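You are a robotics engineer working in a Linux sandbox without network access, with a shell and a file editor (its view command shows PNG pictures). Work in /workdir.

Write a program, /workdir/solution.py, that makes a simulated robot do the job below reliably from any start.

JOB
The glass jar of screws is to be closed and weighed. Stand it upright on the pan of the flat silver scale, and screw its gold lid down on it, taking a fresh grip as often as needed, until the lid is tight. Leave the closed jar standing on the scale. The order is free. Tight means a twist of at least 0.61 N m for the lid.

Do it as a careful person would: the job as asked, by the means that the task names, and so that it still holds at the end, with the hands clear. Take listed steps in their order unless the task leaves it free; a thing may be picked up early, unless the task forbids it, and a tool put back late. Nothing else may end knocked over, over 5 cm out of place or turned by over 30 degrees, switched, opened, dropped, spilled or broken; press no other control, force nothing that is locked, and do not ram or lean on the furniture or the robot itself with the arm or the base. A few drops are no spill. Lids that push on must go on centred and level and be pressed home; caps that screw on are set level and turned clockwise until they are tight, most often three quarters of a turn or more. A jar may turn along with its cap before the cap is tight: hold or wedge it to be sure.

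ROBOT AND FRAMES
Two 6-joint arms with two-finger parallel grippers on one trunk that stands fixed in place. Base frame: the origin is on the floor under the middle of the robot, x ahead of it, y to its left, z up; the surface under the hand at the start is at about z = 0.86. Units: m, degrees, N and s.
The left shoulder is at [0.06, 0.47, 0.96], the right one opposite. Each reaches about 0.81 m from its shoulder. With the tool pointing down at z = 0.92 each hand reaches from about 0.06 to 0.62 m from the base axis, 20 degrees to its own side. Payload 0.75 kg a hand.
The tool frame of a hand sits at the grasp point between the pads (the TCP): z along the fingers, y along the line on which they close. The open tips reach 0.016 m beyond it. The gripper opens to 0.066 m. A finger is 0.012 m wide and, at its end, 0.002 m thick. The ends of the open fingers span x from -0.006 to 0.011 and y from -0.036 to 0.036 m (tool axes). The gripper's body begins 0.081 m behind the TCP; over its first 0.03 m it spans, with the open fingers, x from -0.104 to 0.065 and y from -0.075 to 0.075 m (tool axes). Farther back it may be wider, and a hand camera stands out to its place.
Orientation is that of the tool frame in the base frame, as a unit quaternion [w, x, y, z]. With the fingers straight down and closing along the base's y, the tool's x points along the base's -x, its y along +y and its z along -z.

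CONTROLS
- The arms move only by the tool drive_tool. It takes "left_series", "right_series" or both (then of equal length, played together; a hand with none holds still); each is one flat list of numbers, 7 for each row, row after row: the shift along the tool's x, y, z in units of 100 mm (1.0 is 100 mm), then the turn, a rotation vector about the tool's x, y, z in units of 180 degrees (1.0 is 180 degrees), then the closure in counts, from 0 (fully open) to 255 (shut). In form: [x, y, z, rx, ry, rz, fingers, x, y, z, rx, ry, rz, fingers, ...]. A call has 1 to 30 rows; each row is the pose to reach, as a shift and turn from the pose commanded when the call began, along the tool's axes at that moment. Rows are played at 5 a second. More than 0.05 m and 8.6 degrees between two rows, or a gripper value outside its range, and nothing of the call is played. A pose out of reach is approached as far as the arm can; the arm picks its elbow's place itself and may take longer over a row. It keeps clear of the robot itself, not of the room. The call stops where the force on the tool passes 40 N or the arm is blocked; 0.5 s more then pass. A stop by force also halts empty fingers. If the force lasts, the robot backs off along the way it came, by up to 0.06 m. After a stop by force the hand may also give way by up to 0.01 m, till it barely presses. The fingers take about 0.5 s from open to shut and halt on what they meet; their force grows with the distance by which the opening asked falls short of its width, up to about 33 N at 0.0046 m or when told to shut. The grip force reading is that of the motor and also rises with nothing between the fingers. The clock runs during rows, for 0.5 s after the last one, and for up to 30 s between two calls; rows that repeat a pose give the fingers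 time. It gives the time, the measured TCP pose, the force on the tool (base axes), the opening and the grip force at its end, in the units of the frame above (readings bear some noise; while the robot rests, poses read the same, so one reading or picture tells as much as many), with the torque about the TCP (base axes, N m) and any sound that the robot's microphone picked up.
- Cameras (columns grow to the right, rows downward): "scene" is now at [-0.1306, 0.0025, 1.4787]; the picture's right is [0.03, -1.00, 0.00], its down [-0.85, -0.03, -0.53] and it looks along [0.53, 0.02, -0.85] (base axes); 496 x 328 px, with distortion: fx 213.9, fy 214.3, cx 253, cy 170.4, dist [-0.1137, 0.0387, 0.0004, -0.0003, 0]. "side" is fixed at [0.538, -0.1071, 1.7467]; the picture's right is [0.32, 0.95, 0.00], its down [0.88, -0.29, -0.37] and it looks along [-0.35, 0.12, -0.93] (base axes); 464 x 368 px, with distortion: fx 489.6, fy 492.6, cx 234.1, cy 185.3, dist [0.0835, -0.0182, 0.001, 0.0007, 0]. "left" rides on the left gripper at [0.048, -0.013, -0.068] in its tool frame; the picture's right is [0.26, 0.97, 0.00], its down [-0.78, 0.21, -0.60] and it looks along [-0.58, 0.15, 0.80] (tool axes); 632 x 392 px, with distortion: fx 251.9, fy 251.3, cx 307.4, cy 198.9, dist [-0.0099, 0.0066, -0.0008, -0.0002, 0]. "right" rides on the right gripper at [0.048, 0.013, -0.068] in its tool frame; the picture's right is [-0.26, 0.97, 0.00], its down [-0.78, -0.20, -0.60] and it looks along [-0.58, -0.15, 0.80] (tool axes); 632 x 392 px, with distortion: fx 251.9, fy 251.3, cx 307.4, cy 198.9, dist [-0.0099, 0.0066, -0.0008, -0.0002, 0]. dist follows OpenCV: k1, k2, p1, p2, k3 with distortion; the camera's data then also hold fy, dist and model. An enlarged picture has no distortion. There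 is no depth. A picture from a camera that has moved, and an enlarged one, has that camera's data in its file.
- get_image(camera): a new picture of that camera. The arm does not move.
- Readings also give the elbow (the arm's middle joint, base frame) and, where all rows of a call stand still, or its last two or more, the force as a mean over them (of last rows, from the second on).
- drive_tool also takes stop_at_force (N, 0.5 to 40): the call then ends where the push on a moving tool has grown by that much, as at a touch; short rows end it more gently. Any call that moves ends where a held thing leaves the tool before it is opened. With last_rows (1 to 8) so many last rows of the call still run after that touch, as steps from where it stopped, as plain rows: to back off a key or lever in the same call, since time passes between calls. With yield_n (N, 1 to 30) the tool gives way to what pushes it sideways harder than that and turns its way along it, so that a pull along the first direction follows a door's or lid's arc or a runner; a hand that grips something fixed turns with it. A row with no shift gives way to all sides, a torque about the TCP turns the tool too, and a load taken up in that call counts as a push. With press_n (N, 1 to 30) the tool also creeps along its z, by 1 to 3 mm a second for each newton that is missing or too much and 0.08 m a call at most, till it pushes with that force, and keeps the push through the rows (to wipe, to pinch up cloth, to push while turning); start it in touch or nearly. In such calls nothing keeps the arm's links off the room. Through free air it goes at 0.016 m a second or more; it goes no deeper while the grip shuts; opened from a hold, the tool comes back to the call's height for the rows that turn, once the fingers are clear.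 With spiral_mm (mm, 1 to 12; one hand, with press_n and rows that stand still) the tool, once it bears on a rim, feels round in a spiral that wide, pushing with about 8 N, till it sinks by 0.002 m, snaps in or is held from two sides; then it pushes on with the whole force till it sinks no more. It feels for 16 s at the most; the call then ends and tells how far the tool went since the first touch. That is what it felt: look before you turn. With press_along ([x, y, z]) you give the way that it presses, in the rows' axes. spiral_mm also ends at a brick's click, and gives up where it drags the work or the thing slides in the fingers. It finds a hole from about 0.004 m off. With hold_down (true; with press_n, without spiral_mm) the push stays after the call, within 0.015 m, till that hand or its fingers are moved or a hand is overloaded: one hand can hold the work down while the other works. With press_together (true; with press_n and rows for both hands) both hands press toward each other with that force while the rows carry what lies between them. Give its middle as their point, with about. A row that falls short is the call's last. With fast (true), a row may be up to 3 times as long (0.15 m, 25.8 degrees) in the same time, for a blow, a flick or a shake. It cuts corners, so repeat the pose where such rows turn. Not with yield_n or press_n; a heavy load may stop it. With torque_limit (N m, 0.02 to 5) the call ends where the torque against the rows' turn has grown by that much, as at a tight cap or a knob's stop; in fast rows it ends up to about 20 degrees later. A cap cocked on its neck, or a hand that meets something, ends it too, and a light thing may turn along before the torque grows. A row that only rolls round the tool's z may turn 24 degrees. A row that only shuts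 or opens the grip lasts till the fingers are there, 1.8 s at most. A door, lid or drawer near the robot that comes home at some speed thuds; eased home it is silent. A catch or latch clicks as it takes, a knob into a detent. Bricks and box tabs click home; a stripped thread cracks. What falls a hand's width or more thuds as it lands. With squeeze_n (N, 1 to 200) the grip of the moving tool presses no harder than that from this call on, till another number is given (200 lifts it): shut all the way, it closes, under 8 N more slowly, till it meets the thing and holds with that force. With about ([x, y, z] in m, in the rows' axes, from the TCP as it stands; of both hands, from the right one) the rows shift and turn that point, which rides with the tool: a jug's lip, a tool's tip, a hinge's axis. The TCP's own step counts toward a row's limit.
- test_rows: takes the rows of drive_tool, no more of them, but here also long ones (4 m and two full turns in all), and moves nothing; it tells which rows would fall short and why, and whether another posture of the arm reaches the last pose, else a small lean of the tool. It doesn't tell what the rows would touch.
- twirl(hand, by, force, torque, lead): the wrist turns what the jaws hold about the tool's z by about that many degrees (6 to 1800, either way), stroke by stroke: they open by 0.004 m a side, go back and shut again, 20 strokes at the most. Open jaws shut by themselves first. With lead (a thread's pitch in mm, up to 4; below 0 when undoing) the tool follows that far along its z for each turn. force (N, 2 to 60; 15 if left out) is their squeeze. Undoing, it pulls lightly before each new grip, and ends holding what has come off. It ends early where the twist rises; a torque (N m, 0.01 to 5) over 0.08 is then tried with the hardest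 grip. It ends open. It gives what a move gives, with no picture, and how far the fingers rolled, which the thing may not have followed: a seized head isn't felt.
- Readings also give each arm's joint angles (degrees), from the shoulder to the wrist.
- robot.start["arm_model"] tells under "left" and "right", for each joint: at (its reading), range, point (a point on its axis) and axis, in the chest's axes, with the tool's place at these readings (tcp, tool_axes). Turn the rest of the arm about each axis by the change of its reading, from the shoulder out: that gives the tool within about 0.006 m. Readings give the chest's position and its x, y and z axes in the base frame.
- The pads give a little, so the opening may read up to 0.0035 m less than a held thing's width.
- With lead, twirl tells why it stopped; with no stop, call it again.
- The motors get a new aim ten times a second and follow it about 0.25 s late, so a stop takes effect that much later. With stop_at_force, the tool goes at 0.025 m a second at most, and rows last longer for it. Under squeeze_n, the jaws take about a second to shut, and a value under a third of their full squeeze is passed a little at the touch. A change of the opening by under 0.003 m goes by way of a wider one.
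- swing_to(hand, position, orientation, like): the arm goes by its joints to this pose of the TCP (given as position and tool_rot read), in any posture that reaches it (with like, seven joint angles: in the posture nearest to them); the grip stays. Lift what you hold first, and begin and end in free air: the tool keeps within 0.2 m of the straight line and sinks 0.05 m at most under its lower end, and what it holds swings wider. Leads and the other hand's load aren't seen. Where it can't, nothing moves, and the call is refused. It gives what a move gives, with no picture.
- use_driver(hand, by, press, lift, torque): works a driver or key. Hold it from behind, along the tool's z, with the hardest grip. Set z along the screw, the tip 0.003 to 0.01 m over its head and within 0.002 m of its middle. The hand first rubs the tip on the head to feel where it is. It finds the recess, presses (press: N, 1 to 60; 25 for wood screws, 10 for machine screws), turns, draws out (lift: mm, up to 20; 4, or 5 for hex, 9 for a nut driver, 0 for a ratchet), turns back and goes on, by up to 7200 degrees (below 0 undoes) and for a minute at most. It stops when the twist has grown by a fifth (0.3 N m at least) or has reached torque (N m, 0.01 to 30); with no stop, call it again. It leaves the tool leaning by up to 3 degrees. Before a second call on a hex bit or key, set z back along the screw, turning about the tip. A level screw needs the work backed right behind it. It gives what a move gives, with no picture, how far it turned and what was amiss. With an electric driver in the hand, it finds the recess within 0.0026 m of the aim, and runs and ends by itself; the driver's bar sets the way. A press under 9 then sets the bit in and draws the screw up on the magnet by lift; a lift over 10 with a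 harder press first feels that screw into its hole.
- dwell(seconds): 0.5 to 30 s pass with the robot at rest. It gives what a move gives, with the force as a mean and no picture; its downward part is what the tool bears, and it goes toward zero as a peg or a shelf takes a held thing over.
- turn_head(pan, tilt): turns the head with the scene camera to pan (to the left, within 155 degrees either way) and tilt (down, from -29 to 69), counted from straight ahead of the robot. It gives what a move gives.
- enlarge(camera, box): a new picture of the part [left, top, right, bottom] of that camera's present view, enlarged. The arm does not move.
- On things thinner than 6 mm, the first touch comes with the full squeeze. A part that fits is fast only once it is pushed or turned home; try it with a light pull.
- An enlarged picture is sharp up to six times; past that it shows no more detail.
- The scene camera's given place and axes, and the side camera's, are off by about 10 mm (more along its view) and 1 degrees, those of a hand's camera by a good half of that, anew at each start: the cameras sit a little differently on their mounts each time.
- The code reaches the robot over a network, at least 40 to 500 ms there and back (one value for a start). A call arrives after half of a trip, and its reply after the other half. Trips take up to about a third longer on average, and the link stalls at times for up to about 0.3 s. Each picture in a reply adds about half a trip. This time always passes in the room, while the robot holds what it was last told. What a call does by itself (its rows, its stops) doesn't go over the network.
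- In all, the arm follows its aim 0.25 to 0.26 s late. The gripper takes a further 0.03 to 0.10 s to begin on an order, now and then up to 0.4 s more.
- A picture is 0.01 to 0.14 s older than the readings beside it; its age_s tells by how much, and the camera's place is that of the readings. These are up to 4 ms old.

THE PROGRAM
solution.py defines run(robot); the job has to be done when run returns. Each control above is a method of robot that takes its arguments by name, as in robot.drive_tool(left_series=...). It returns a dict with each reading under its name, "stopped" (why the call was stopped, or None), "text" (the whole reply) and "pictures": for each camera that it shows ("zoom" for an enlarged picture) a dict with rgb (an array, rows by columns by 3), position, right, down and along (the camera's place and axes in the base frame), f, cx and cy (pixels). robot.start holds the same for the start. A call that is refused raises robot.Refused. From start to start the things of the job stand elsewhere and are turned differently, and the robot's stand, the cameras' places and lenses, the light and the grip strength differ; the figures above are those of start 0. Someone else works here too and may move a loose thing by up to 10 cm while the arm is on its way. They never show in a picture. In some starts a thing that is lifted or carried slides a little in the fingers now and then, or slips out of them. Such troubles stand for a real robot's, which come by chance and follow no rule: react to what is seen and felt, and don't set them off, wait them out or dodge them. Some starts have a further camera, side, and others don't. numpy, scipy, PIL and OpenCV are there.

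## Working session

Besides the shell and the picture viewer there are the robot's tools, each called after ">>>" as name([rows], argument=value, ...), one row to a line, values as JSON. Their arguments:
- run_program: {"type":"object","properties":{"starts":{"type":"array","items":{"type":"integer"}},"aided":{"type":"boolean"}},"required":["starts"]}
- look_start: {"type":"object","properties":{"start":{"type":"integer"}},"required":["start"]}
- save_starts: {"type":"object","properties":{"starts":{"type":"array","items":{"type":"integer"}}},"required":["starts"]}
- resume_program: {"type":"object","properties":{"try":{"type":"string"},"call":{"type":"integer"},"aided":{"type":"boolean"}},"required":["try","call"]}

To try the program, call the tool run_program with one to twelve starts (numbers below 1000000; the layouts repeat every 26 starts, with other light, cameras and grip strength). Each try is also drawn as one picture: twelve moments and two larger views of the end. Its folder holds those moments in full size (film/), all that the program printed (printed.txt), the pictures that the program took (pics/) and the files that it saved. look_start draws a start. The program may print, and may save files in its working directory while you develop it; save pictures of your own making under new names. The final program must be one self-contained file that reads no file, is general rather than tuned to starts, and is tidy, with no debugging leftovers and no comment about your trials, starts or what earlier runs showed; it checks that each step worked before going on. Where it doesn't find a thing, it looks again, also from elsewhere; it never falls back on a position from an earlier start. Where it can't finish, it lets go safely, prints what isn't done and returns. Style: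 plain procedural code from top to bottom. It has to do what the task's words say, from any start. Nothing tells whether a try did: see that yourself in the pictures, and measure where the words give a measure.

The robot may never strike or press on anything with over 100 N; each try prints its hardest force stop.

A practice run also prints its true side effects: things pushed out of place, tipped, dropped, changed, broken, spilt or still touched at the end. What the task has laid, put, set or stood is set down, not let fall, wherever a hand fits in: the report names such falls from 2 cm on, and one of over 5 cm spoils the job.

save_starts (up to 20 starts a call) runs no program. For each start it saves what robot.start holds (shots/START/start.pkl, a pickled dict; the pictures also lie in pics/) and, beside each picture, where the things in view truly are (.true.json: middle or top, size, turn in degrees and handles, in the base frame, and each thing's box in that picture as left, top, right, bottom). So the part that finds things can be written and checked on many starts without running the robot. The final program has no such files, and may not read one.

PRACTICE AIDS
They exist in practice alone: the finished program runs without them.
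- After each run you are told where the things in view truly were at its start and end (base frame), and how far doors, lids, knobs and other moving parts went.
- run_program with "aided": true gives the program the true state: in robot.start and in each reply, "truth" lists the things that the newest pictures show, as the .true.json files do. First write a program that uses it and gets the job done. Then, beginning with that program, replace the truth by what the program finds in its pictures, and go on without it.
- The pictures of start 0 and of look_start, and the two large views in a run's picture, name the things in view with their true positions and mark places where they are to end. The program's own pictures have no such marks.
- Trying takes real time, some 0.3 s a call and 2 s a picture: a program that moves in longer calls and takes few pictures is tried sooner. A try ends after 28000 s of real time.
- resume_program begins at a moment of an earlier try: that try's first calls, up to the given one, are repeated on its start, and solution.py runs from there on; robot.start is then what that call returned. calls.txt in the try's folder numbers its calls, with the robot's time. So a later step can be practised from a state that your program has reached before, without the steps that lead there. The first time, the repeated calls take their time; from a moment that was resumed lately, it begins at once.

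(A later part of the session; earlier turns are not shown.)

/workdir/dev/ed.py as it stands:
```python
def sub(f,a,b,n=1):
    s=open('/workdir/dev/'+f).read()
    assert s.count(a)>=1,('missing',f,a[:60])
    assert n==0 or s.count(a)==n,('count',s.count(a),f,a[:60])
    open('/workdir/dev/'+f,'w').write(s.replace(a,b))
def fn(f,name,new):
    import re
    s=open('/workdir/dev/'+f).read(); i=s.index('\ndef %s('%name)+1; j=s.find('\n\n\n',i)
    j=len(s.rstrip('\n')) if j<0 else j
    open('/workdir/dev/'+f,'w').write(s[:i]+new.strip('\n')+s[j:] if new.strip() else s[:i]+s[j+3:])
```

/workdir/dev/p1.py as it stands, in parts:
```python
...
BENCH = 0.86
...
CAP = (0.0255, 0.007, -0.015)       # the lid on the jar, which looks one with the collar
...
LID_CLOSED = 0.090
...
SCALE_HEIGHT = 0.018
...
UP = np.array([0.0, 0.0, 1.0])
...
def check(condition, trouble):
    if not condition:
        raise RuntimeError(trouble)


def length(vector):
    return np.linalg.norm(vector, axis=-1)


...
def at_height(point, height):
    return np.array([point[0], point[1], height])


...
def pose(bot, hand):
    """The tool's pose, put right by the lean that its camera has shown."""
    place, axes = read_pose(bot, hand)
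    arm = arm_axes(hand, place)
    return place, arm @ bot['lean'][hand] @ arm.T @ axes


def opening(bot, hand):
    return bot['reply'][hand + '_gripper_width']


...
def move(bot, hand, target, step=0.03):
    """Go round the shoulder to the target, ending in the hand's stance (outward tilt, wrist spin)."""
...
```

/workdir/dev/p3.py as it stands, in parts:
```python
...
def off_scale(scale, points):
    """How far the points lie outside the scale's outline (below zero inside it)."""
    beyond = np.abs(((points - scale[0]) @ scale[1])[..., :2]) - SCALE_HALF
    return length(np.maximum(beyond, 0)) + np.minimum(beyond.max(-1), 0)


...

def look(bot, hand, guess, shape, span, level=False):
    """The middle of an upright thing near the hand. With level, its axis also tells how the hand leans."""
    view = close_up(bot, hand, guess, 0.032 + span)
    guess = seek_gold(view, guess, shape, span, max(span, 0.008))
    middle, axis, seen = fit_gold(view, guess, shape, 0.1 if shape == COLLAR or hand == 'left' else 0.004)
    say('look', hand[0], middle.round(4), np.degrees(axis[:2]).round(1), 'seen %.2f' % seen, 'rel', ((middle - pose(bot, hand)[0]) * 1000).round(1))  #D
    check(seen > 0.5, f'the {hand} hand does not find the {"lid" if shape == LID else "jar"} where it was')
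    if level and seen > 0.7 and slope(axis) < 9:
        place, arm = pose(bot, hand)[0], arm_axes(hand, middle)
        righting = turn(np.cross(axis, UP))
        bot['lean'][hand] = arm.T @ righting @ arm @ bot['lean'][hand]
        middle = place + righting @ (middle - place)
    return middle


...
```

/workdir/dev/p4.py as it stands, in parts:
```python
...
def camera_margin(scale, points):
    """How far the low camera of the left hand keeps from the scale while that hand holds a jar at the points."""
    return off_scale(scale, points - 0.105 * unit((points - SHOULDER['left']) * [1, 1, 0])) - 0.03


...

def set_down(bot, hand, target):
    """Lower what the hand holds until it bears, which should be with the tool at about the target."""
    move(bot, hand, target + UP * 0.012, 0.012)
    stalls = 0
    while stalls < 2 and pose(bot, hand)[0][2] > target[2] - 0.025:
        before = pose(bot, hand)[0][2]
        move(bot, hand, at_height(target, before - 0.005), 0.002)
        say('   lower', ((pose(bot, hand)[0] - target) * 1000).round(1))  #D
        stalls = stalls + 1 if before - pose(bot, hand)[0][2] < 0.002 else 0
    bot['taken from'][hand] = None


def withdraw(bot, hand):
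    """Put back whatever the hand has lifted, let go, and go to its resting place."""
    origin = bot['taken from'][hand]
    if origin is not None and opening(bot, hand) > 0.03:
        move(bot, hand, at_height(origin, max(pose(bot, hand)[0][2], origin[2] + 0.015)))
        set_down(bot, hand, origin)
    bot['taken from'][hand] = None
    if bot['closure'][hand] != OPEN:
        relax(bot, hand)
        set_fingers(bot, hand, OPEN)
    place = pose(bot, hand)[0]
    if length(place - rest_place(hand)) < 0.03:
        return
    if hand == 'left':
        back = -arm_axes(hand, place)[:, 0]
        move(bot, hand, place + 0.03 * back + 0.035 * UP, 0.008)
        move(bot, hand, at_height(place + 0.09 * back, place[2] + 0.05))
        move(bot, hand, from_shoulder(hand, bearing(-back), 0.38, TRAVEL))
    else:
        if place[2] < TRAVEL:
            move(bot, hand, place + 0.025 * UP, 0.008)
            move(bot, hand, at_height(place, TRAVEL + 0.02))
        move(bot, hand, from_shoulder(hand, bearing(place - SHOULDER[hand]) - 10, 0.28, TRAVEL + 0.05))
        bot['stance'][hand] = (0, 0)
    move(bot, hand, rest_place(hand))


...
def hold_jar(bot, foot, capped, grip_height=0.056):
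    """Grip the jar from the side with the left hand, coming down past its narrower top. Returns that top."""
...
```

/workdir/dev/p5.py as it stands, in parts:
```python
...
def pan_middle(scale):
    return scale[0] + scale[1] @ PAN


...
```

```bash
cd /workdir/dev && cat p5.py mk.py ed.py dbgkit.py pic.py rd.py; ls ../runs | tail -30
```

```text
# ---------------------------------------------------------------- the job

def stroke_spin(jar):
    """The right wrist's spin at which a quarter turn begins that keeps the two grippers apart."""
    facing = bearing(jar - SHOULDER['right']) - bearing(jar - SHOULDER['left'])
    return min(facing - 45, 75)


def find_top(bot, scene):
    """Look at the jar from above with the empty right hand, which also shows how that hand leans."""
    shape, height = (CAP, LID_CLOSED) if scene['capped'] else (COLLAR, COLLAR_HEIGHT)
    bot['stance']['right'] = (0, stroke_spin(scene['jar']))
    move(bot, 'right', scene['jar'] + UP * (RIM_HEIGHT + 0.07))
    top = look(bot, 'right', scene['jar'] + UP * height, shape, 0.04)
    for span in (0.015, 0.006):
        settle(bot, 'right', top + UP * (RIM_HEIGHT - height + 0.025), 0.002)
        top = look(bot, 'right', top, shape, span, level=not scene['capped'])
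    move(bot, 'right', scene['jar'] + UP * (RIM_HEIGHT + 0.07))
    return top


def put_lid_on(bot, scene):
    """Fetch the lid, take hold of the jar, and set the lid level on its neck. Returns the collar's middle."""
    collar = find_top(bot, scene)
    lid = scene['lid'] + UP * LID_LYING
    spin = stroke_spin(collar)
    if length(scene['jar'] - scene['lid']) < 0.13:
        spin = (bearing(lid - SHOULDER['right']) - bearing(scene['jar'] - lid) + 180) % 360 - 180
    take_from_above(bot, lid, LID, np.clip(spin, -150, 150))
    move(bot, 'right', at_height(pose(bot, 'right')[0], TRAVEL + 0.01), 0.02)

    bot['stance']['right'] = (0, stroke_spin(collar))
    aside = 0.026 * (arm_axes('right', collar) @ yawed(-stroke_spin(collar)))[:, 0]
    settle(bot, 'right', collar + aside + UP * 0.115, 0.004, 0.025)
    offset, _ = look_at_held_lid(bot, PADS)
    collar = look_past_lid(bot, collar, offset, 0.015)
    hold_jar(bot, scene['jar'], False)

    collar = look_past_lid(bot, collar, offset, 0.03)
    settle(bot, 'right', collar + 0.8 * aside + UP * (0.035 + offset[2]), 0.002)
    offset, axis = look_at_held_lid(bot, offset)
    check(slope(axis) < 8, 'the lid hangs askew in the fingers')
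    collar = look_past_lid(bot, collar, offset, 0.01)
    on_rim = RIM_HEIGHT - COLLAR_HEIGHT + LID_LYING
    for gap in (0.009, 0.003):
        settle(bot, 'right', collar + UP * (on_rim + gap) - pose(bot, 'right')[1] @ offset, 0.0008)
    for options in ({'press_n': 4}, {'press_n': 8, 'spiral_mm': 5}):
        drive(bot, 'right', np.zeros((12, 6)), **options)
        say('press', options, extra())  #D
        place, axes = pose(bot, 'right')
        lid = look(bot, 'right', place + axes @ offset, CAP, 0.006)
        tr(); say('   over collar', ((place + axes @ offset - collar) * 1000).round(1), ((lid - collar) * 1000).round(1))  #D
        if lid[2] - collar[2] < on_rim - 0.005:
            break
    check(lid[2] - collar[2] < on_rim - 0.003, 'the lid did not go down over the neck')
    bot['taken from']['right'] = None
    relax(bot, 'right')
    return lid


def wrist_spin(bot):
    return bot['reply']['right_joint angles'][-1]


def twist(bot):
    return bot['reply']['right_ft_torque'][2]


def grip_lid_afresh(bot, lid, spin):
    """Let go of the lid on the jar, turn the wrist back to the spin, and close on the lid's middle again."""
    if bot['closure']['right'] != OPEN:
        relax(bot, 'right')
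        set_fingers(bot, 'right', OPEN)
    bot['stance']['right'] = (0, spin)
    move(bot, 'right', lid + UP * PADS[2], 0.012)
    lid = look(bot, 'right', lid, CAP, 0.008)
    settle(bot, 'right', lid - pose(bot, 'right')[1] @ PADS, 0.0008)
    check(0.045 < set_fingers(bot, 'right', SHUT) < 0.054, 'the right hand did not get hold of the lid')
    return lid


def screw_down(bot, lid):
    """Turn the gripped lid clockwise, a quarter turn per grip, until the twist says that it is tight."""
    first = stroke_spin(lid)
    bears, most = False, 0
    for _ in range(14):
        if not bears:
            angles = np.linspace(0, first + 90 - wrist_spin(bot), 16)[1:]
            drive(bot, 'right', np.outer(np.radians(angles), np.r_[0, 0, 0, UP]), press_n=3, torque_limit=0.25)
            bears = bool(bot['reply']['stopped']) or twist(bot) > 0.3
            say('stroke', wrist_spin(bot), 'M', twist(bot), bot['reply']['left_ft_torque'][2], opening(bot, 'left'), opening(bot, 'right'), pose(bot, 'right')[0], (bot['reply']['stopped'] or '')[:80])  #D
        while bears and wrist_spin(bot) < first + 88 and most < TWIST_WANTED:
            before = wrist_spin(bot)
            drive(bot, 'right', np.tile(np.r_[0, 0, 0, UP * np.radians(4)], (3, 1)))
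            say('  tighten', wrist_spin(bot), 'M', twist(bot), bot['reply']['left_ft_torque'][2], opening(bot, 'left'), opening(bot, 'right'), (bot['reply']['stopped'] or '')[:80])  #D
            if opening(bot, 'right') < 0.044 or wrist_spin(bot) < before + 0.2:
                break
            most = max(most, twist(bot))
        tr()  #D
        check(opening(bot, 'left') > 0.05, 'the jar has left the hand')
        if most >= TWIST_ENOUGH:
            return
        lid = grip_lid_afresh(bot, lid, first)
    check(False, 'the lid turns without getting tight')


def close_jar(bot, scene):
    if scene['capped']:
        hold_jar(bot, scene['jar'], True)
        lid = find_top(bot, scene)
        lid = grip_lid_afresh(bot, lid, stroke_spin(lid))
    else:
        lid = put_lid_on(bot, scene)
    screw_down(bot, lid)


def pan_middle(scale):
    return scale[0] + scale[1] @ PAN


def stand_on_scale(bot, scene):
    """Carry the closed jar to the pan in short legs, making up after each for any sliding in the fingers."""
    jar, scale = scene['jar'], scene['scale']
    by_body = jar[2] > BENCH or camera_margin(scale, jar) > 0
    top = hold_jar(bot, jar, True) if by_body else hold_jar(bot, jar, True, LID_CLOSED)
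    place, axes = pose(bot, 'left')
    offset, goal = axes.T @ (top - place), top + pan_middle(scale) - jar
    legs = np.linspace(at_height(top, goal[2]), goal, 2 + int(length(goal - top) / 0.035)) + UP * 0.018
    for waypoint in legs:
        for _ in range(4):
            move(bot, 'left', waypoint - axes @ offset, 0.012)
            check(opening(bot, 'left') > 0.04, 'the jar has left the hand')
            place, axes = pose(bot, 'left')
            top = look(bot, 'left', place + axes @ offset, CAP, 0.035)
            offset = axes.T @ (top - place)
            say('   carry', ((top - waypoint) * 1000).round(1), opening(bot, 'left')); tr(1)  #D
            if top[2] > waypoint[2] - 0.006:
                break
    set_down(bot, 'left', goal - axes @ offset)


def get_ready(robot):
    """Gather the robot's state, find out just how the hand cameras sit, and take the arms out of the view."""
    start = robot.start
    bot = {'robot': robot, 'reply': start, 'model': start['arm_model'], 'pictures': dict(start['pictures']),
           'cast': {camera: colour_cast(picture) for camera, picture in start['pictures'].items()},
           'stance': {'left': (SIDE_TILT, 0), 'right': (0, 0)}, 'closure': dict.fromkeys(SHOULDER, OPEN),
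           'lean': dict.fromkeys(SHOULDER, np.eye(3)), 'command': dict.fromkeys(SHOULDER),
           'taken from': dict.fromkeys(SHOULDER)}
    bot['mount'] = {hand: camera_mount(start['pictures'][hand], hand, opening(bot, hand)) for hand in SHOULDER}
    move(bot, 'right', rest_place('right'))
    place = rest_place('left')
    axes = arm_axes('left', place) @ turn([0, -np.radians(SIDE_TILT), 0]) @ FINGERS_DOWN
    bot['reply'] = robot.swing_to(hand='left', position=place.tolist(), like=[20, -15, 0, 147, 0, -30, 0],
                                  orientation=np.roll(Rotation.from_matrix(axes).as_quat(), 1).tolist())
    return bot


def run(robot):
    bot = get_ready(robot)
    tight, troubles = False, 0
    for _ in range(20):
        try:
            withdraw_both(bot)
            if troubles > 2:
                break
            scene = survey(bot)
            tight = tight and scene['capped']
            jar, scale = scene['jar'], scene['scale']
            if tight and length((jar - pan_middle(scale))[:2]) < 0.03:
                print('The closed jar stands on the scale.')
                return
            if tight and length((jar - SHOULDER['left'])[:2]) < 0.755:
                stand_on_scale(bot, scene)
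            elif working_margin(scene, 'jar', jar) < 0.005:
                bring_nearer(bot, scene, 'jar')
            elif not scene['capped'] and working_margin(scene, 'lid', scene['lid']) < 0:
                bring_nearer(bot, scene, 'lid')
            else:
                close_jar(bot, scene)
                tight = True
        except (RuntimeError, robot.Refused) as trouble:
            troubles += 1
            say('TROUBLE', trouble); tr()  #D
            print('Trouble:', trouble)
    print('Not done:', 'the jar is not on the scale.' if tight else 'the lid is not tight and the jar is not on the scale.')
import sys,glob
src=''.join(open(f).read() for f in sorted(glob.glob('/workdir/dev/p[0-9].py')))
dev="import sys; sys.path.insert(0,'/workdir/dev')\nfrom dbgkit import say,tr,dbg,keep,wrap,extra\n"+src
open('/workdir/dev/sol.py','w').write(dev)
if sys.argv[1:]==['final']:
    open('/workdir/solution.py','w').write(''.join(l for l in src.splitlines(True) if not l.rstrip().endswith('#D')))
elif sys.argv[1:]==['dev']:
    open('/workdir/solution.py','w').write(dev+"\nrun=wrap(run)\n")
def sub(f,a,b,n=1):
    s=open('/workdir/dev/'+f).read()
    assert s.count(a)>=1,('missing',f,a[:60])
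    assert n==0 or s.count(a)==n,('count',s.count(a),f,a[:60])
    open('/workdir/dev/'+f,'w').write(s.replace(a,b))
def fn(f,name,new):
    import re
    s=open('/workdir/dev/'+f).read(); i=s.index('\ndef %s('%name)+1; j=s.find('\n\n\n',i)
    j=len(s.rstrip('\n')) if j<0 else j
    open('/workdir/dev/'+f,'w').write(s[:i]+new.strip('\n')+s[j:] if new.strip() else s[:i]+s[j+3:])
import numpy as np, cv2, pickle, re, traceback
np.set_printoptions(precision=4,suppress=True,linewidth=200)
G={'R':None,'print':False}; DBG=[]
def say(*a,v=0):
    R=G['R']; pre='' if R is None else '%d %.0fs'%(len(R.log)-1,R.now['clock'])
    if G['print']:
        if v<G['print']: print(*a)
        return
    for fn in ['all.txt']+([] if v else ['out.txt']):
        with open(fn,'a') as f: print(pre,*a,file=f)
def tr(v=0):
    R=G['R']
    if R and R.T: say('      T',*['%s %s y%s t%s z%s'%(n[-3:],R.T[n]['centre'],R.T[n]['yaw'],R.T[n]['tilt'],R.T[n]['foot_top_z']) for n in ['screw jar','lid'] if n in R.T],v=v)
def extra():
    return [l[:150] for l in G['R'].now['text'].split('\n') if not re.match(r'(left_|right_|chest|head|clock|\w+ joints allow)',l)]
def dbg(view,u,ok,txt="",S=200):
    m=(u.max(0)+u.min(0))/2; k=S/(np.ptp(u,axis=0).max()*1.45); M=np.array([[k,0,S/2-k*m[0]],[0,k,S/2-k*m[1]]])
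    im=cv2.warpAffine(np.ascontiguousarray(view['rgb'][:,:,::-1]),M,(S,S),flags=cv2.INTER_CUBIC)
    for a,o in zip(u,ok): cv2.circle(im,tuple(np.round((M[:,:2]@a+M[:,2])*16).astype(int).tolist()),9,(255,0,0) if o else (0,0,255),-1,cv2.LINE_AA,4)
    cv2.putText(im,str(len(G['R'].log)-1 if G['R'] else len(DBG))+' '+txt,(2,14),0,.5,(0,0,255)); DBG.append(im)
def keep(n,im): cv2.imwrite('%s_%s.png'%(n,len(G['R'].log)-1 if G['R'] else 0),np.clip(im,0,255).astype(np.uint8))
def sheet(out,cols=9):
    ims=list(DBG)
    if not ims: return
    while len(ims)%cols: ims.append(ims[0]*0)
    cv2.imwrite(out,np.vstack([np.hstack(ims[i:i+cols]) for i in range(0,len(ims),cols)]))
class Log:
    def __init__(s,robot):
        s.r=robot; s.start=robot.start; s.Refused=robot.Refused; s.log=[('start',{},robot.start)]; s.now=dict(robot.start); s.T={}; s._t(robot.start); G['R']=s
    def _t(s,r):
        for t in r.get('truth',[]) or []: s.T[t['name']]=t
    def __getattr__(s,n):
        def f(**k):
            r=getattr(s.r,n)(**k); s.log.append((n,k,r)); s._t(r)
            if 'clock' in r: s.now=r
            return r
        return f
def wrap(run):
    def f(robot):
        R=Log(robot)
        try: run(R)
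        except Exception: say(traceback.format_exc()); raise
        finally: pickle.dump(R.log,open('log.pkl','wb')); sheet('dbg.png')
    return f
import sys,pickle,cv2
from mont import mont
ims=[]
for a in sys.argv[3:]:
    run,idx=a.split(':'); L=pickle.load(open('/workdir/runs/%s/log.pkl'%run,'rb'))
    if idx=='T': idx=','.join(l.split()[0] for l in open('/workdir/runs/%s/out.txt'%run) if 'TROUBLE' in l)
    for i in idx.split(','):
        P=L[int(i)][2]['pictures']
        if P:
            im=list(P.values())[0]['rgb'][:,:,::-1].copy(); cv2.putText(im,run[9:]+':'+i,(5,30),0,1,(0,0,255),2); ims.append(im)
mont(ims,int(sys.argv[1]),int(sys.argv[2]))
import pickle,sys,re
L=pickle.load(open('/workdir/runs/'+sys.argv[1]+'/log.pkl','rb')); h=sys.argv[2]
for i in range(int(sys.argv[3]),int(sys.argv[4])+1):
    n,k,r=L[i]
    if 'clock' in r: print(i,n[:5],r['clock'],r[h+'_position'],'w',r[h+'_gripper_width'],r[h+'_grasp_force'],'F',r[h+'_force'],'M',r[h+'_ft_torque'],[l[:130] for l in r['text'].split('\n') if not re.match(r'(left_|right_|chest|head|clock|\w+ joints allow)',l)])
003_start0
004_start0
004_start2
005_start6
006_start6
007_start2
008_start2
009_start2
010_start1
010_start16
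010_start21
010_start3
010_start4
010_start5
010_start7
010_start9
011_start2
012_start10
012_start16
012_start2
013_start5
014_start0
014_start1
014_start10
014_start15
014_start20
014_start24
014_start3
014_start5
```

```bash
cd /workdir && for r in 014_start10 014_start5; do echo == $r; grep -n -B14 -A6 TROUBLE runs/$r/out.txt | cut -c1-220; done
```

```text
== 014_start10
2-0 0s mount right [-1.5 -4.1  3.6] [-0.3  0.1  0.1] 1.0
3-6 12s scale (array([0.394, 0.189, 0.878]), 0) 0.77
4-10 12s found scene open jar [ 0.476 -0.033  0.86 ] 1.0
5-10 12s found scene lid [0.293 0.021 0.86 ] 0.99
6-14 12s found scene lid [0.293 0.021 0.86 ] 0.99
7-14 12s found scene open jar [ 0.476 -0.033  0.86 ] 1.0
8-14 12s       T jar [0.491, -0.024, 0.906] y130.0 t0 z[0.86, 0.953] lid [0.3, 0.03, 0.867] y-90.0 t0 z[0.86, 0.875]
9-14 12s place for jar [ 0.385 -0.12   0.86 ] margin 0.042 room 0.128
10-16 19s look r [ 0.4923 -0.0263  0.9353] [1.3 1.6] seen 1.00 rel [ 19.6   5.1 -82.4]
11-18 20s look r [ 0.492  -0.0251  0.9354] [0.8 1.3] seen 1.00 rel [  1.    4.3 -71.7]
12-20 22s look r [ 0.4922 -0.0245  0.936 ] [0.7 1.5] seen 1.00 rel [  3.2   2.9 -39.1]
13-26 31s look r [ 0.4925 -0.0236  0.9361] [ 0. -0.] seen 1.00 rel [  2.1   2.2 -21.8]
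14-32 40s fingers right 255 0.0447 32.6 
15-32 40s       T jar [0.491, -0.025, 0.907] y130.0 t1 z[0.86, 0.954] lid [0.3, 0.03, 0.867] y-90.0 t0 z[0.86, 0.875]
16:34 45s TROUBLE the right arm stopped: stopped in row 13 (right hand): the held thing left the tool; the commanded pose is now the measured one
17-34 45s       T jar [0.472, -0.045, 0.906] y129.0 t0 z[0.86, 0.953] lid [0.3, 0.03, 0.867] y-90.0 t0 z[0.86, 0.875]
18-37 50s fingers right 0 0.0658 0.1 
19-44 61s scale (array([0.394, 0.189, 0.878]), 0) 0.78
20-48 61s found scene open jar [ 0.457 -0.052  0.86 ] 1.0
21-48 61s found scene lid [0.293 0.021 0.86 ] 0.99
22-52 61s found scene open jar [ 0.457 -0.052  0.86 ] 1.0
== 014_start5
1-0 0s mount left [ 5.   0.2 -7.1] [-0.1  0.2  0.4] 1.0
2-0 0s mount right [-5.4 -0.6  8.9] [-0.1  0.6 -0.5] 0.96875
3-6 9s scale (array([0.412, 0.091, 0.878]), -2) 0.99
4-10 9s found scene lid [ 0.307 -0.078  0.86 ] 0.98
5-14 9s found scene lid [ 0.307 -0.078  0.86 ] 0.96
6-14 9s found scene open jar [ 0.332 -0.258  0.86 ] 1.0
7-14 9s       T jar [0.328, -0.248, 0.906] y25.0 t0 z[0.86, 0.953]
8-14 9s place for jar [ 0.305 -0.19   0.86 ] margin 0.041 room 0.070
9-16 14s look r [ 0.3316 -0.2459  0.9346] [-1.8  1. ] seen 1.00 rel [ -1.6  12.7 -81.7]
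10-18 16s look r [ 0.3306 -0.2455  0.9348] [-1.4  0.8] seen 1.00 rel [ -1.4  -0.3 -69.8]
11-20 18s look r [ 0.33   -0.2457  0.9353] [-1.3  0.7] seen 1.00 rel [ -1.9   0.4 -41.1]
12-23 21s look r [ 0.3289 -0.2455  0.9353] [ 0.4 -0.5] seen 1.00 rel [ -0.9  -0.7 -21.4]
13-24 23s fingers right 255 0.0431 32.6 
14-24 23s       T jar [0.329, -0.248, 0.907] y25.0 t0 z[0.86, 0.953] lid [0.3, -0.07, 0.867] y-90.0 t0 z[0.86, 0.875]
15:26 28s TROUBLE the right arm stopped: stopped in row 9 (right hand): the held thing left the tool; the commanded pose is now the measured one
16-26 28s       T jar [0.31, -0.197, 0.906] y36.0 t0 z[0.86, 0.953] lid [0.3, -0.07, 0.867] y-90.0 t0 z[0.86, 0.875]
17-29 33s fingers right 0 0.066 0.1 
18-36 42s scale (array([0.412, 0.091, 0.878]), -2) 0.99
19-40 42s found scene lid [ 0.307 -0.078  0.86 ] 0.98
20-45 42s found scene open jar [ 0.315 -0.206  0.86 ] 0.99
21-45 42s found scene lid [ 0.307 -0.078  0.86 ] 1.0
```

```bash
cd /workdir && for r in 014_start10 014_start20 014_start5 014_start1 014_start3 014_start24; do echo == $r; grep -B1 'carry' runs/$r/out.txt | grep -v '^--' | paste - - | sed -E 's/ +/ /g; s/look l \[[^]]*\]//' | cut -c1-150; done
```

```text
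== 014_start10
213 305s  [-1. 0.2] seen 0.69 rel [ 3.3 -5.8 35.8]	213 305s carry [ -2.2 0.8 -14.7] 0.0577
215 306s  [-1.8 1.3] seen 0.71 rel [ 2.9 -4.8 35.9]	215 306s carry [1.2 2.4 0.9] 0.0577
217 308s  [-1.5 1.6] seen 0.71 rel [ 3.1 -4.7 35.9]	217 308s carry [-1.2 -2.1 1.3] 0.0577
219 311s  [-1.9 1.4] seen 0.71 rel [ 3.2 -4.7 35.8]	219 311s carry [0.4 0.5 1.3] 0.0577
221 312s  [-1.9 1.7] seen 0.73 rel [ 3.3 -4.5 35.9]	221 312s carry [ 0.3 -1.1 -0.3] 0.0577
223 314s  [-2. 1.8] seen 0.73 rel [ 3.5 -4.3 36. ]	223 314s carry [-0. 1.2 2. ] 0.0577
225 316s  [-2.8 1.5] seen 0.72 rel [ 3.7 -4.4 36.1]	225 316s carry [-0.9 -0.8 0.6] 0.0577
227 318s  [-1.7 1.5] seen 0.72 rel [ 4.3 -4. 35.8]	227 318s carry [ 1.2 0.2 -0. ] 0.0577
229 320s  [-2.2 2.1] seen 0.74 rel [ 3.4 -2.7 34.8]	229 320s carry [-0.3 2.6 -1. ] 0.0575
231 322s  [-2. 1.4] seen 0.72 rel [ 3.8 -2.7 34.9]	231 322s carry [ 1. -0.4 0.1] 0.0575
233 324s  [-2.5 1.6] seen 0.74 rel [ 3.9 -2.3 35. ]	233 324s carry [-0. 0.3 1.8] 0.0575
== 014_start20
139 208s  [-0.3 3.2] seen 0.53 rel [ 2. -6. 35.5]	139 208s carry [ 0.6 2.4 -14.7] 0.0576
179 258s  [-0.1 2.3] seen 0.66 rel [ 2. -5. 7.2]	179 258s carry [ 0.8 2.2 -34.8] 0.0496
219 308s  [-1.1 4.3] seen 0.53 rel [ 1.9 -6.3 35.5]	219 308s carry [ 0.1 1.6 -16. ] 0.0576
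== 014_start5
163 245s  [-0.4 -0.1] seen 0.69 rel [ 1.9 -6.2 34.1]	163 245s carry [ -1.9 -0.7 -16.8] 0.0574
165 247s  [-1.2 1.6] seen 0.79 rel [ 1.1 -5. 34. ]	165 247s carry [0. 0.7 0.8] 0.0574
167 249s  [-2.5 6.8] seen 0.86 rel [-0.1 -0.3 30. ]	167 249s carry [-1.7 4.5 -3.1] 0.0574
169 251s  [-2.8 6.4] seen 0.78 rel [ 0.2 -0.6 30.2]	169 251s carry [-0.5 0.4 0.4] 0.0574
171 253s  [-2.3 5.6] seen 0.77 rel [ 0.5 -1.1 30.6]	171 253s carry [ 0.7 -1.5 0.7] 0.0574
173 255s  [-3.3 5.6] seen 0.78 rel [ 0.4 -0.9 30.4]	173 255s carry [1.1 1.3 0.2] 0.0574
175 257s  [-3.4 5.7] seen 0.79 rel [ 0.4 -0.7 30.3]	175 257s carry [-0.4 0.3 3. ] 0.0574
177 259s  [-3.8 5.4] seen 0.79 rel [ 0.6 -1. 30.4]	177 259s carry [-0.8 -1.9 -1.6] 0.0574
179 261s  [-3.5 5.3] seen 0.82 rel [ 0.7 -0.7 30.3]	179 261s carry [1.6 1.3 0.9] 0.0574
181 263s  [-4.2 5.1] seen 0.80 rel [ 0.6 -0.7 30.4]	181 263s carry [-0.9 -0.7 0.7] 0.0574
183 265s  [-4.3 4.6] seen 0.80 rel [ 0.9 -1. 30.6]	183 265s carry [ 0.1 -0.6 -0. ] 0.0574
185 267s  [-4.5 4.5] seen 0.89 rel [ 0.8 -0.8 30.5]	185 267s carry [1.3 1.3 1.1] 0.0574
== 014_start1
182 253s  [-0.4 -0.2] seen 0.63 rel [ 3.1 -6.5 35.4]	182 253s carry [ -2.2 -0.1 -15.6] 0.0576
184 254s  [-1.6 2. ] seen 0.62 rel [ 2.5 -5.2 35.5]	184 254s carry [-0.2 1.8 -0.3] 0.0576
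186 256s  [-1.2 2. ] seen 0.59 rel [ 3. -5.1 35.7]	186 256s carry [-0.5 -1.4 0.1] 0.0576
188 258s  [-1. 1.7] seen 0.60 rel [ 3.2 -5.1 35.6]	188 258s carry [0.6 0.4 0.7] 0.0576
190 260s  [-1.9 2. ] seen 0.61 rel [ 3. -5.1 35.7]	190 260s carry [-0.6 -0.2 0.8] 0.0576
192 262s  [-1.6 2.3] seen 0.61 rel [ 3.6 -4.8 35.7]	192 262s carry [1.3 0.5 1.1] 0.0576
194 263s  [-1.7 1.4] seen 0.58 rel [ 3.5 -5.1 35.5]	194 263s carry [-0.7 -0.6 -0.2] 0.0576
196 265s  [-2. 2.4] seen 0.62 rel [ 3.9 -4.3 35.8]	196 265s carry [0.4 0.7 1.4] 0.0576
198 267s  [-2.1 1.9] seen 0.67 rel [ 3.9 -4.4 35.5]	198 267s carry [-0.5 -0.5 -0.3] 0.0576
200 269s  [-1.4 0.4] seen 0.66 rel [ 4.4 -4.3 35.3]	200 269s carry [1. 0.7 0.1] 0.0576
202 271s  [-2.1 1.2] seen 0.64 rel [ 4.7 -4.3 35.9]	202 271s carry [ 0.4 -0.3 2.4] 0.0576
204 272s  [-1.7 1. ] seen 0.68 rel [ 5. -3.9 35.8]	204 272s carry [-0.2 -0.3 -0.6] 0.0576
== 014_start3
130 198s  [-0.2 -0.5] seen 0.72 rel [ 2.5 -7.5 34.8]	130 198s carry [ 0.6 -0.4 -14.3] 0.0575
132 200s  [-0.7 1.5] seen 0.69 rel [ 2.3 -6.2 35. ]	132 200s carry [0.3 0.9 1.5] 0.0575
134 202s  [-1.2 0.2] seen 0.73 rel [ 5.4 -10.1 -7.2]	134 202s carry [ 3.9 -4.3 -34.2] 0.0493
136 204s  [-0. -1.6] seen 0.67 rel [ 5.6 -10.6 -7.3]	136 204s carry [-0.7 -0.1 -9. ] 0.0491
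138 206s  [-1.3 -0.8] seen 0.66 rel [ 5.7 -11.1 -6.7]	138 206s carry [-0.7 -1.2 0.4] 0.0491
140 208s  [-1.4 -0.2] seen 0.72 rel [ 5. -9.4 -7.7]	140 208s carry [0.8 2. 3.2] 0.0491
142 210s  [-0.9 -0.2] seen 0.73 rel [ 6. -9.6 -7.3]	142 210s carry [ 0.5 -0.5 0.6] 0.0491
144 212s  [-1.1 -0. ] seen 0.71 rel [ 6.5 -9.8 -6.9]	144 212s carry [ 0.2 -1.3 1.8] 0.0491
146 213s  [-0.7 -0.4] seen 0.71 rel [ 6.6 -9. -7.5]	146 213s carry [ 0.2 2.1 -1.2] 0.0491
148 215s  [-0.5 -0.5] seen 0.79 rel [ 6.9 -8.3 -7.6]	148 215s carry [1. 0.8 0.2] 0.0491
150 217s  [-1.2 0.2] seen 0.77 rel [ 7.4 -7.5 -7.6]	150 217s carry [1.2 2.1 0.5] 0.0491
152 219s  [-1.2 0.1] seen 0.78 rel [ 8. -7.6 -7.4]	152 219s carry [-0.1 -1.9 2.3] 0.0491
154 221s  [-0.8 -0.6] seen 0.80 rel [ 8.3 -6.9 -7.6]	154 221s carry [-1. 0.3 -0.8] 0.0491
156 223s  [-1.1 -0.3] seen 0.78 rel [ 8.5 -6.2 -7.6]	156 223s carry [-0.4 -0.1 -0.5] 0.0491
== 014_start24
132 209s  [-0.5 1.1] seen 0.77 rel [ 1.5 -6.7 34.6]	132 209s carry [ 0.3 -0.2 -15.3] 0.0588
134 211s  [-0.4 2.7] seen 0.72 rel [ 1.3 -5.3 34.2]	134 211s carry [-2.1 1.2 0.5] 0.0588
136 213s  [-0.4 2. ] seen 0.76 rel [ 1.7 -5.8 34.6]	136 213s carry [-0.9 -0.5 0.1] 0.0588
138 215s  [-0.5 1.5] seen 0.76 rel [ 2.2 -5.9 35. ]	138 215s carry [ 1.3 -0.2 1.7] 0.0588
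140 217s  [-1.1 1.6] seen 0.76 rel [ 2. -5.7 35. ]	140 217s carry [-0.5 -0.4 0.3] 0.0588
142 219s  [-0.7 1.9] seen 0.74 rel [ 2.5 -5.7 34.9]	142 219s carry [-0.2 -0.1 0.6] 0.0588
144 221s  [-1.4 1.9] seen 0.81 rel [ 2.5 -5.6 35. ]	144 221s carry [0.2 0.8 0.6] 0.0588
146 223s  [-0.8 1. ] seen 0.82 rel [ 3. -5.7 34.9]	146 223s carry [ 0.1 -1. 0.2] 0.0588
148 225s  [-0.9 1.4] seen 0.83 rel [ 3.1 -5.6 34.9]	148 225s carry [0.2 0.3 1.1] 0.0588
150 227s  [-1. 1.3] seen 0.80 rel [ 3.8 -5.7 35.6]	150 227s carry [ 0.5 -0.2 1.3] 0.0588
152 229s  [-1.3 1.6] seen 0.84 rel [ 3.9 -5.4 35.5]	152 229s carry [-0.2 0.9 0.3] 0.0588
154 231s  [-1.1 1.5] seen 0.81 rel [ 4.4 -5.2 35.4]	154 231s carry [ 0.8 -0.2 1. ] 0.0588
156 233s  [-1.3 1. ] seen 0.82 rel [ 4.3 -4.9 35.2]	156 233s carry [-0.4 0.5 1.2] 0.0588
```

```bash
cd /workdir && ls runs/014_start20 runs/014_start20/film; grep -n -B8 -A3 TROUBLE runs/014_start20/out.txt | cut -c1-200 | head -60
```

```text
runs/014_start20:
all.txt
calls.txt
dbg.png
film
film.png
log.pkl
out.txt
pics
printed.txt
room_10.png
room_119.png
room_15.png
room_159.png
room_199.png
solution.py

runs/014_start20/film:
00_0s.png
01_25s.png
02_44s.png
03_69s.png
04_88s.png
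05_112s.png
06_139s.png
07_175s.png
08_198s.png
09_239s.png
10_277s.png
11_326s.png
54-124 187s look l [ 0.2608 -0.1613  0.9463] [ 1.1 -1.2] seen 0.83 rel [ 17.7 -58.   -0.6]
55-127 191s look l [ 0.2626 -0.1602  0.9468] [-0.8  0.6] seen 0.84 rel [ 4.4 -4.6  1.4]
56-129 193s look l [ 0.2626 -0.1607  0.9469] [-0.  -0.2] seen 0.83 rel [ 2.3 -6.  -0.5]
57-135 203s fingers left 255 0.0576 31.9 
58-135 203s       T jar [0.266, -0.157, 0.906] y-146.0 t0 z[0.86, 0.953] lid [0.266, -0.157, 0.949] y82.0 t0 z[0.942, 0.957]
59-139 208s look l [ 0.2632 -0.1583  0.9682] [-0.3  3.2] seen 0.53 rel [ 2.  -6.  35.5]
60-139 208s    carry [  0.6   2.4 -14.7] 0.0576
61-141 210s look l [ 0.2605 -0.1613  0.9836] [-1.7  2.4] seen 0.42 rel [ 1.8 -6.  36.3]
62:141 210s TROUBLE the left hand does not find the jar where it was
63-141 210s       T jar [0.263, -0.158, 0.942] y-146.0 t0 z[0.896, 0.989] lid [0.263, -0.158, 0.985] y82.0 t0 z[0.977, 0.992]
64-144 215s fingers left 0 0.0659 0.2 
65-151 226s scale (array([0.412, 0.094, 0.878]), 0) 1.0
--
69-164 237s look l [ 0.258  -0.1648  0.9472] [ 0.8 -0.5] seen 0.87 rel [ 19.8 -57.1  -0.3]
70-166 239s look l [ 0.2596 -0.164   0.9469] [-1.   0.7] seen 0.77 rel [ 3.9 -5.1 -1.5]
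71-168 241s look l [ 0.2593 -0.1642  0.9469] [ 0.6 -0.1] seen 0.88 rel [ 0.5 -5.2 -0.9]
72-175 252s fingers left 255 0.0576 32.2 
73-175 252s       T jar [0.261, -0.161, 0.906] y-146.0 t0 z[0.86, 0.953] lid [0.261, -0.161, 0.949] y82.0 t0 z[0.942, 0.957]
74-179 258s look l [ 0.2602 -0.162   0.9481] [-0.1  2.3] seen 0.66 rel [ 2.  -5.   7.2]
75-179 258s    carry [  0.8   2.2 -34.8] 0.0496
76-181 260s look l [ 0.2684 -0.1705  0.9839] [-3.7  3.4] seen 0.43 rel [  9.7 -12.4  15.8]
77:181 260s TROUBLE the left hand does not find the jar where it was
78-181 260s       T jar [0.261, -0.16, 0.934] y-145.0 t1 z[0.887, 0.981] lid [0.262, -0.16, 0.976] y82.0 t1 z[0.969, 0.984]
79-184 265s fingers left 0 0.0656 0.0 
80-191 277s scale (array([0.412, 0.094, 0.878]), 0) 1.0
--
84-204 288s look l [ 0.2576 -0.1656  0.9474] [ 0.3 -0.5] seen 0.87 rel [ 18.  -58.5  -2. ]
85-209 295s look l [ 0.2595 -0.1649  0.947 ] [-0.6  0.5] seen 0.80 rel [ 4.4 -4.6 -1.8]
86-212 298s look l [ 0.2594 -0.1647  0.947 ] [0.1 0. ] seen 0.86 rel [ 1.3 -6.8  1.7]
87-215 303s fingers left 255 0.0576 32.1 
88-215 303s       T jar [0.263, -0.161, 0.906] y-145.0 t0 z[0.86, 0.953] lid [0.263, -0.161, 0.949] y82.0 t0 z[0.942, 0.957]
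89-219 308s look l [ 0.2594 -0.1631  0.967 ] [-1.1  4.3] seen 0.53 rel [ 1.9 -6.3 35.5]
90-219 308s    carry [  0.1   1.6 -16. ] 0.0576
91-221 310s look l [ 0.2591 -0.1637  0.9821] [-1.9  5. ] seen 0.50 rel [ 1.7 -5.3 35.6]
92:221 310s TROUBLE the left hand does not find the jar where it was
93-221 310s       T jar [0.261, -0.162, 0.941] y-145.0 t0 z[0.894, 0.988] lid [0.262, -0.161, 0.984] y83.0 t0 z[0.976, 0.991]
94-224 315s fingers left 0 0.0659 0.1 
```

```bash
cd /workdir/dev && cat > e1.py <<'EOF'
from ed import *
sub('p3.py','def look(bot, hand, guess, shape, span, level=False):','def look(bot, hand, guess, shape, span, level=False, least=0.45):')
sub('p3.py',"check(seen > 0.5, f'the {hand} hand does not","check(seen > least, f'the {hand} hand does not")
for f in ('p4.py','p5.py'): sub(f,"'taken from'","'put down at'",0)
fn('p4.py','set_down','''
def set_down(bot, hand, target):
    """Lower what the hand holds until it bears, which should be with the tool at about the target."""
    move(bot, hand, at_height(target, min(pose(bot, hand)[0][2], target[2] + 0.012)), 0.012)
    stalls = 0
    for _ in range(16):
        before = pose(bot, hand)[0][2]
        if stalls == 2 or before < target[2] - 0.025:
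            break
        move(bot, hand, at_height(target, before - 0.005), 0.002)
        say('   lower', ((pose(bot, hand)[0] - target) * 1000).round(1))  #D
        stalls = stalls + 1 if before - pose(bot, hand)[0][2] < 0.002 else 0
    bot['put down at'][hand] = None
''')
sub('p4.py','''    """Put back whatever the hand has lifted, let go, and go to its resting place."""
    origin = bot['put down at'][hand]
    if origin is not None and opening(bot, hand) > 0.03:
        move(bot, hand, at_height(origin, max(pose(bot, hand)[0][2], origin[2] + 0.015)))
        set_down(bot, hand, origin)
''','''    """Put down whatever the hand has lifted, let go, and go to its resting place."""
    spot, place = bot['put down at'][hand], pose(bot, hand)[0]
    if spot is not None and opening(bot, hand) > 0.03:
        if length((spot - place)[:2]) > 0.01:
            move(bot, hand, at_height(spot, max(place[2], spot[2] + 0.015)))
        set_down(bot, hand, spot)
''')
fn('p5.py','stand_on_scale','''
def way_to_pan(scale, jar):
    """Places a short leg apart that lead to the pan over the side of the scale, away from its button."""
    corners = [jar, pan_middle(scale)]
    if off_scale(scale, jar) > 0:
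        sideways = scale[1][:, 1]
        corners.insert(1, corners[1] + sideways * np.clip((jar - corners[1]) @ sideways, -0.11, 0.11))
    return [jar] + [place for start, end in zip(corners, corners[1:])
                    for place in np.linspace(start, end, 2 + int(length(end - start) / 0.028))[1:]]


def stand_on_scale(bot, scene):
    """Carry the closed jar low to the pan, making up after each leg for any sliding in the fingers."""
    jar, scale = scene['jar'], scene['scale']
    by_body = jar[2] > BENCH or camera_margin(scale, jar) > 0
    top = hold_jar(bot, jar, True) if by_body else hold_jar(bot, jar, True, LID_CLOSED)
    place, axes = pose(bot, 'left')
    offset, width = axes.T @ (top - place), opening(bot, 'left')
    bot['put down at']['left'] = place
    for foot in way_to_pan(scale, jar):
        outside = off_scale(scale, foot)
        standing = top + at_height(foot, BENCH + SCALE_HEIGHT * (outside < 0)) - jar
        rise = 0.016 + SCALE_HEIGHT * (0 <= outside and min(outside - 0.035, camera_margin(scale, foot)) < 0.04)
        for _ in range(5):
            move(bot, 'left', standing + UP * rise - axes @ offset, 0.012)
            check(opening(bot, 'left') > 0.04, 'the jar has left the hand')
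            place, axes = pose(bot, 'left')
            held = look(bot, 'left', place + axes @ offset, CAP, 0.035, least=0.25)
            offset = axes.T @ (held - place)
            say('   carry', ((held - standing) * 1000).round(1), opening(bot, 'left')); tr(1)  #D
            if abs(outside) > 0.045 or foot is jar:
                bot['put down at']['left'] = standing - axes @ offset
                check(opening(bot, 'left') > width - 0.003, 'the jar has slid down in the fingers')
            if held[2] > standing[2] + rise - 0.006:
                break
        check(held[2] > standing[2] + rise - 0.012, 'the jar does not come up')
    set_down(bot, 'left', standing - axes @ offset)
''')
sub('p5.py','if troubles > 2:','if troubles > 4:')
EOF
python3 e1.py && python3 mk.py dev && python3 -c "import sol"
```

```text
(no output)
```

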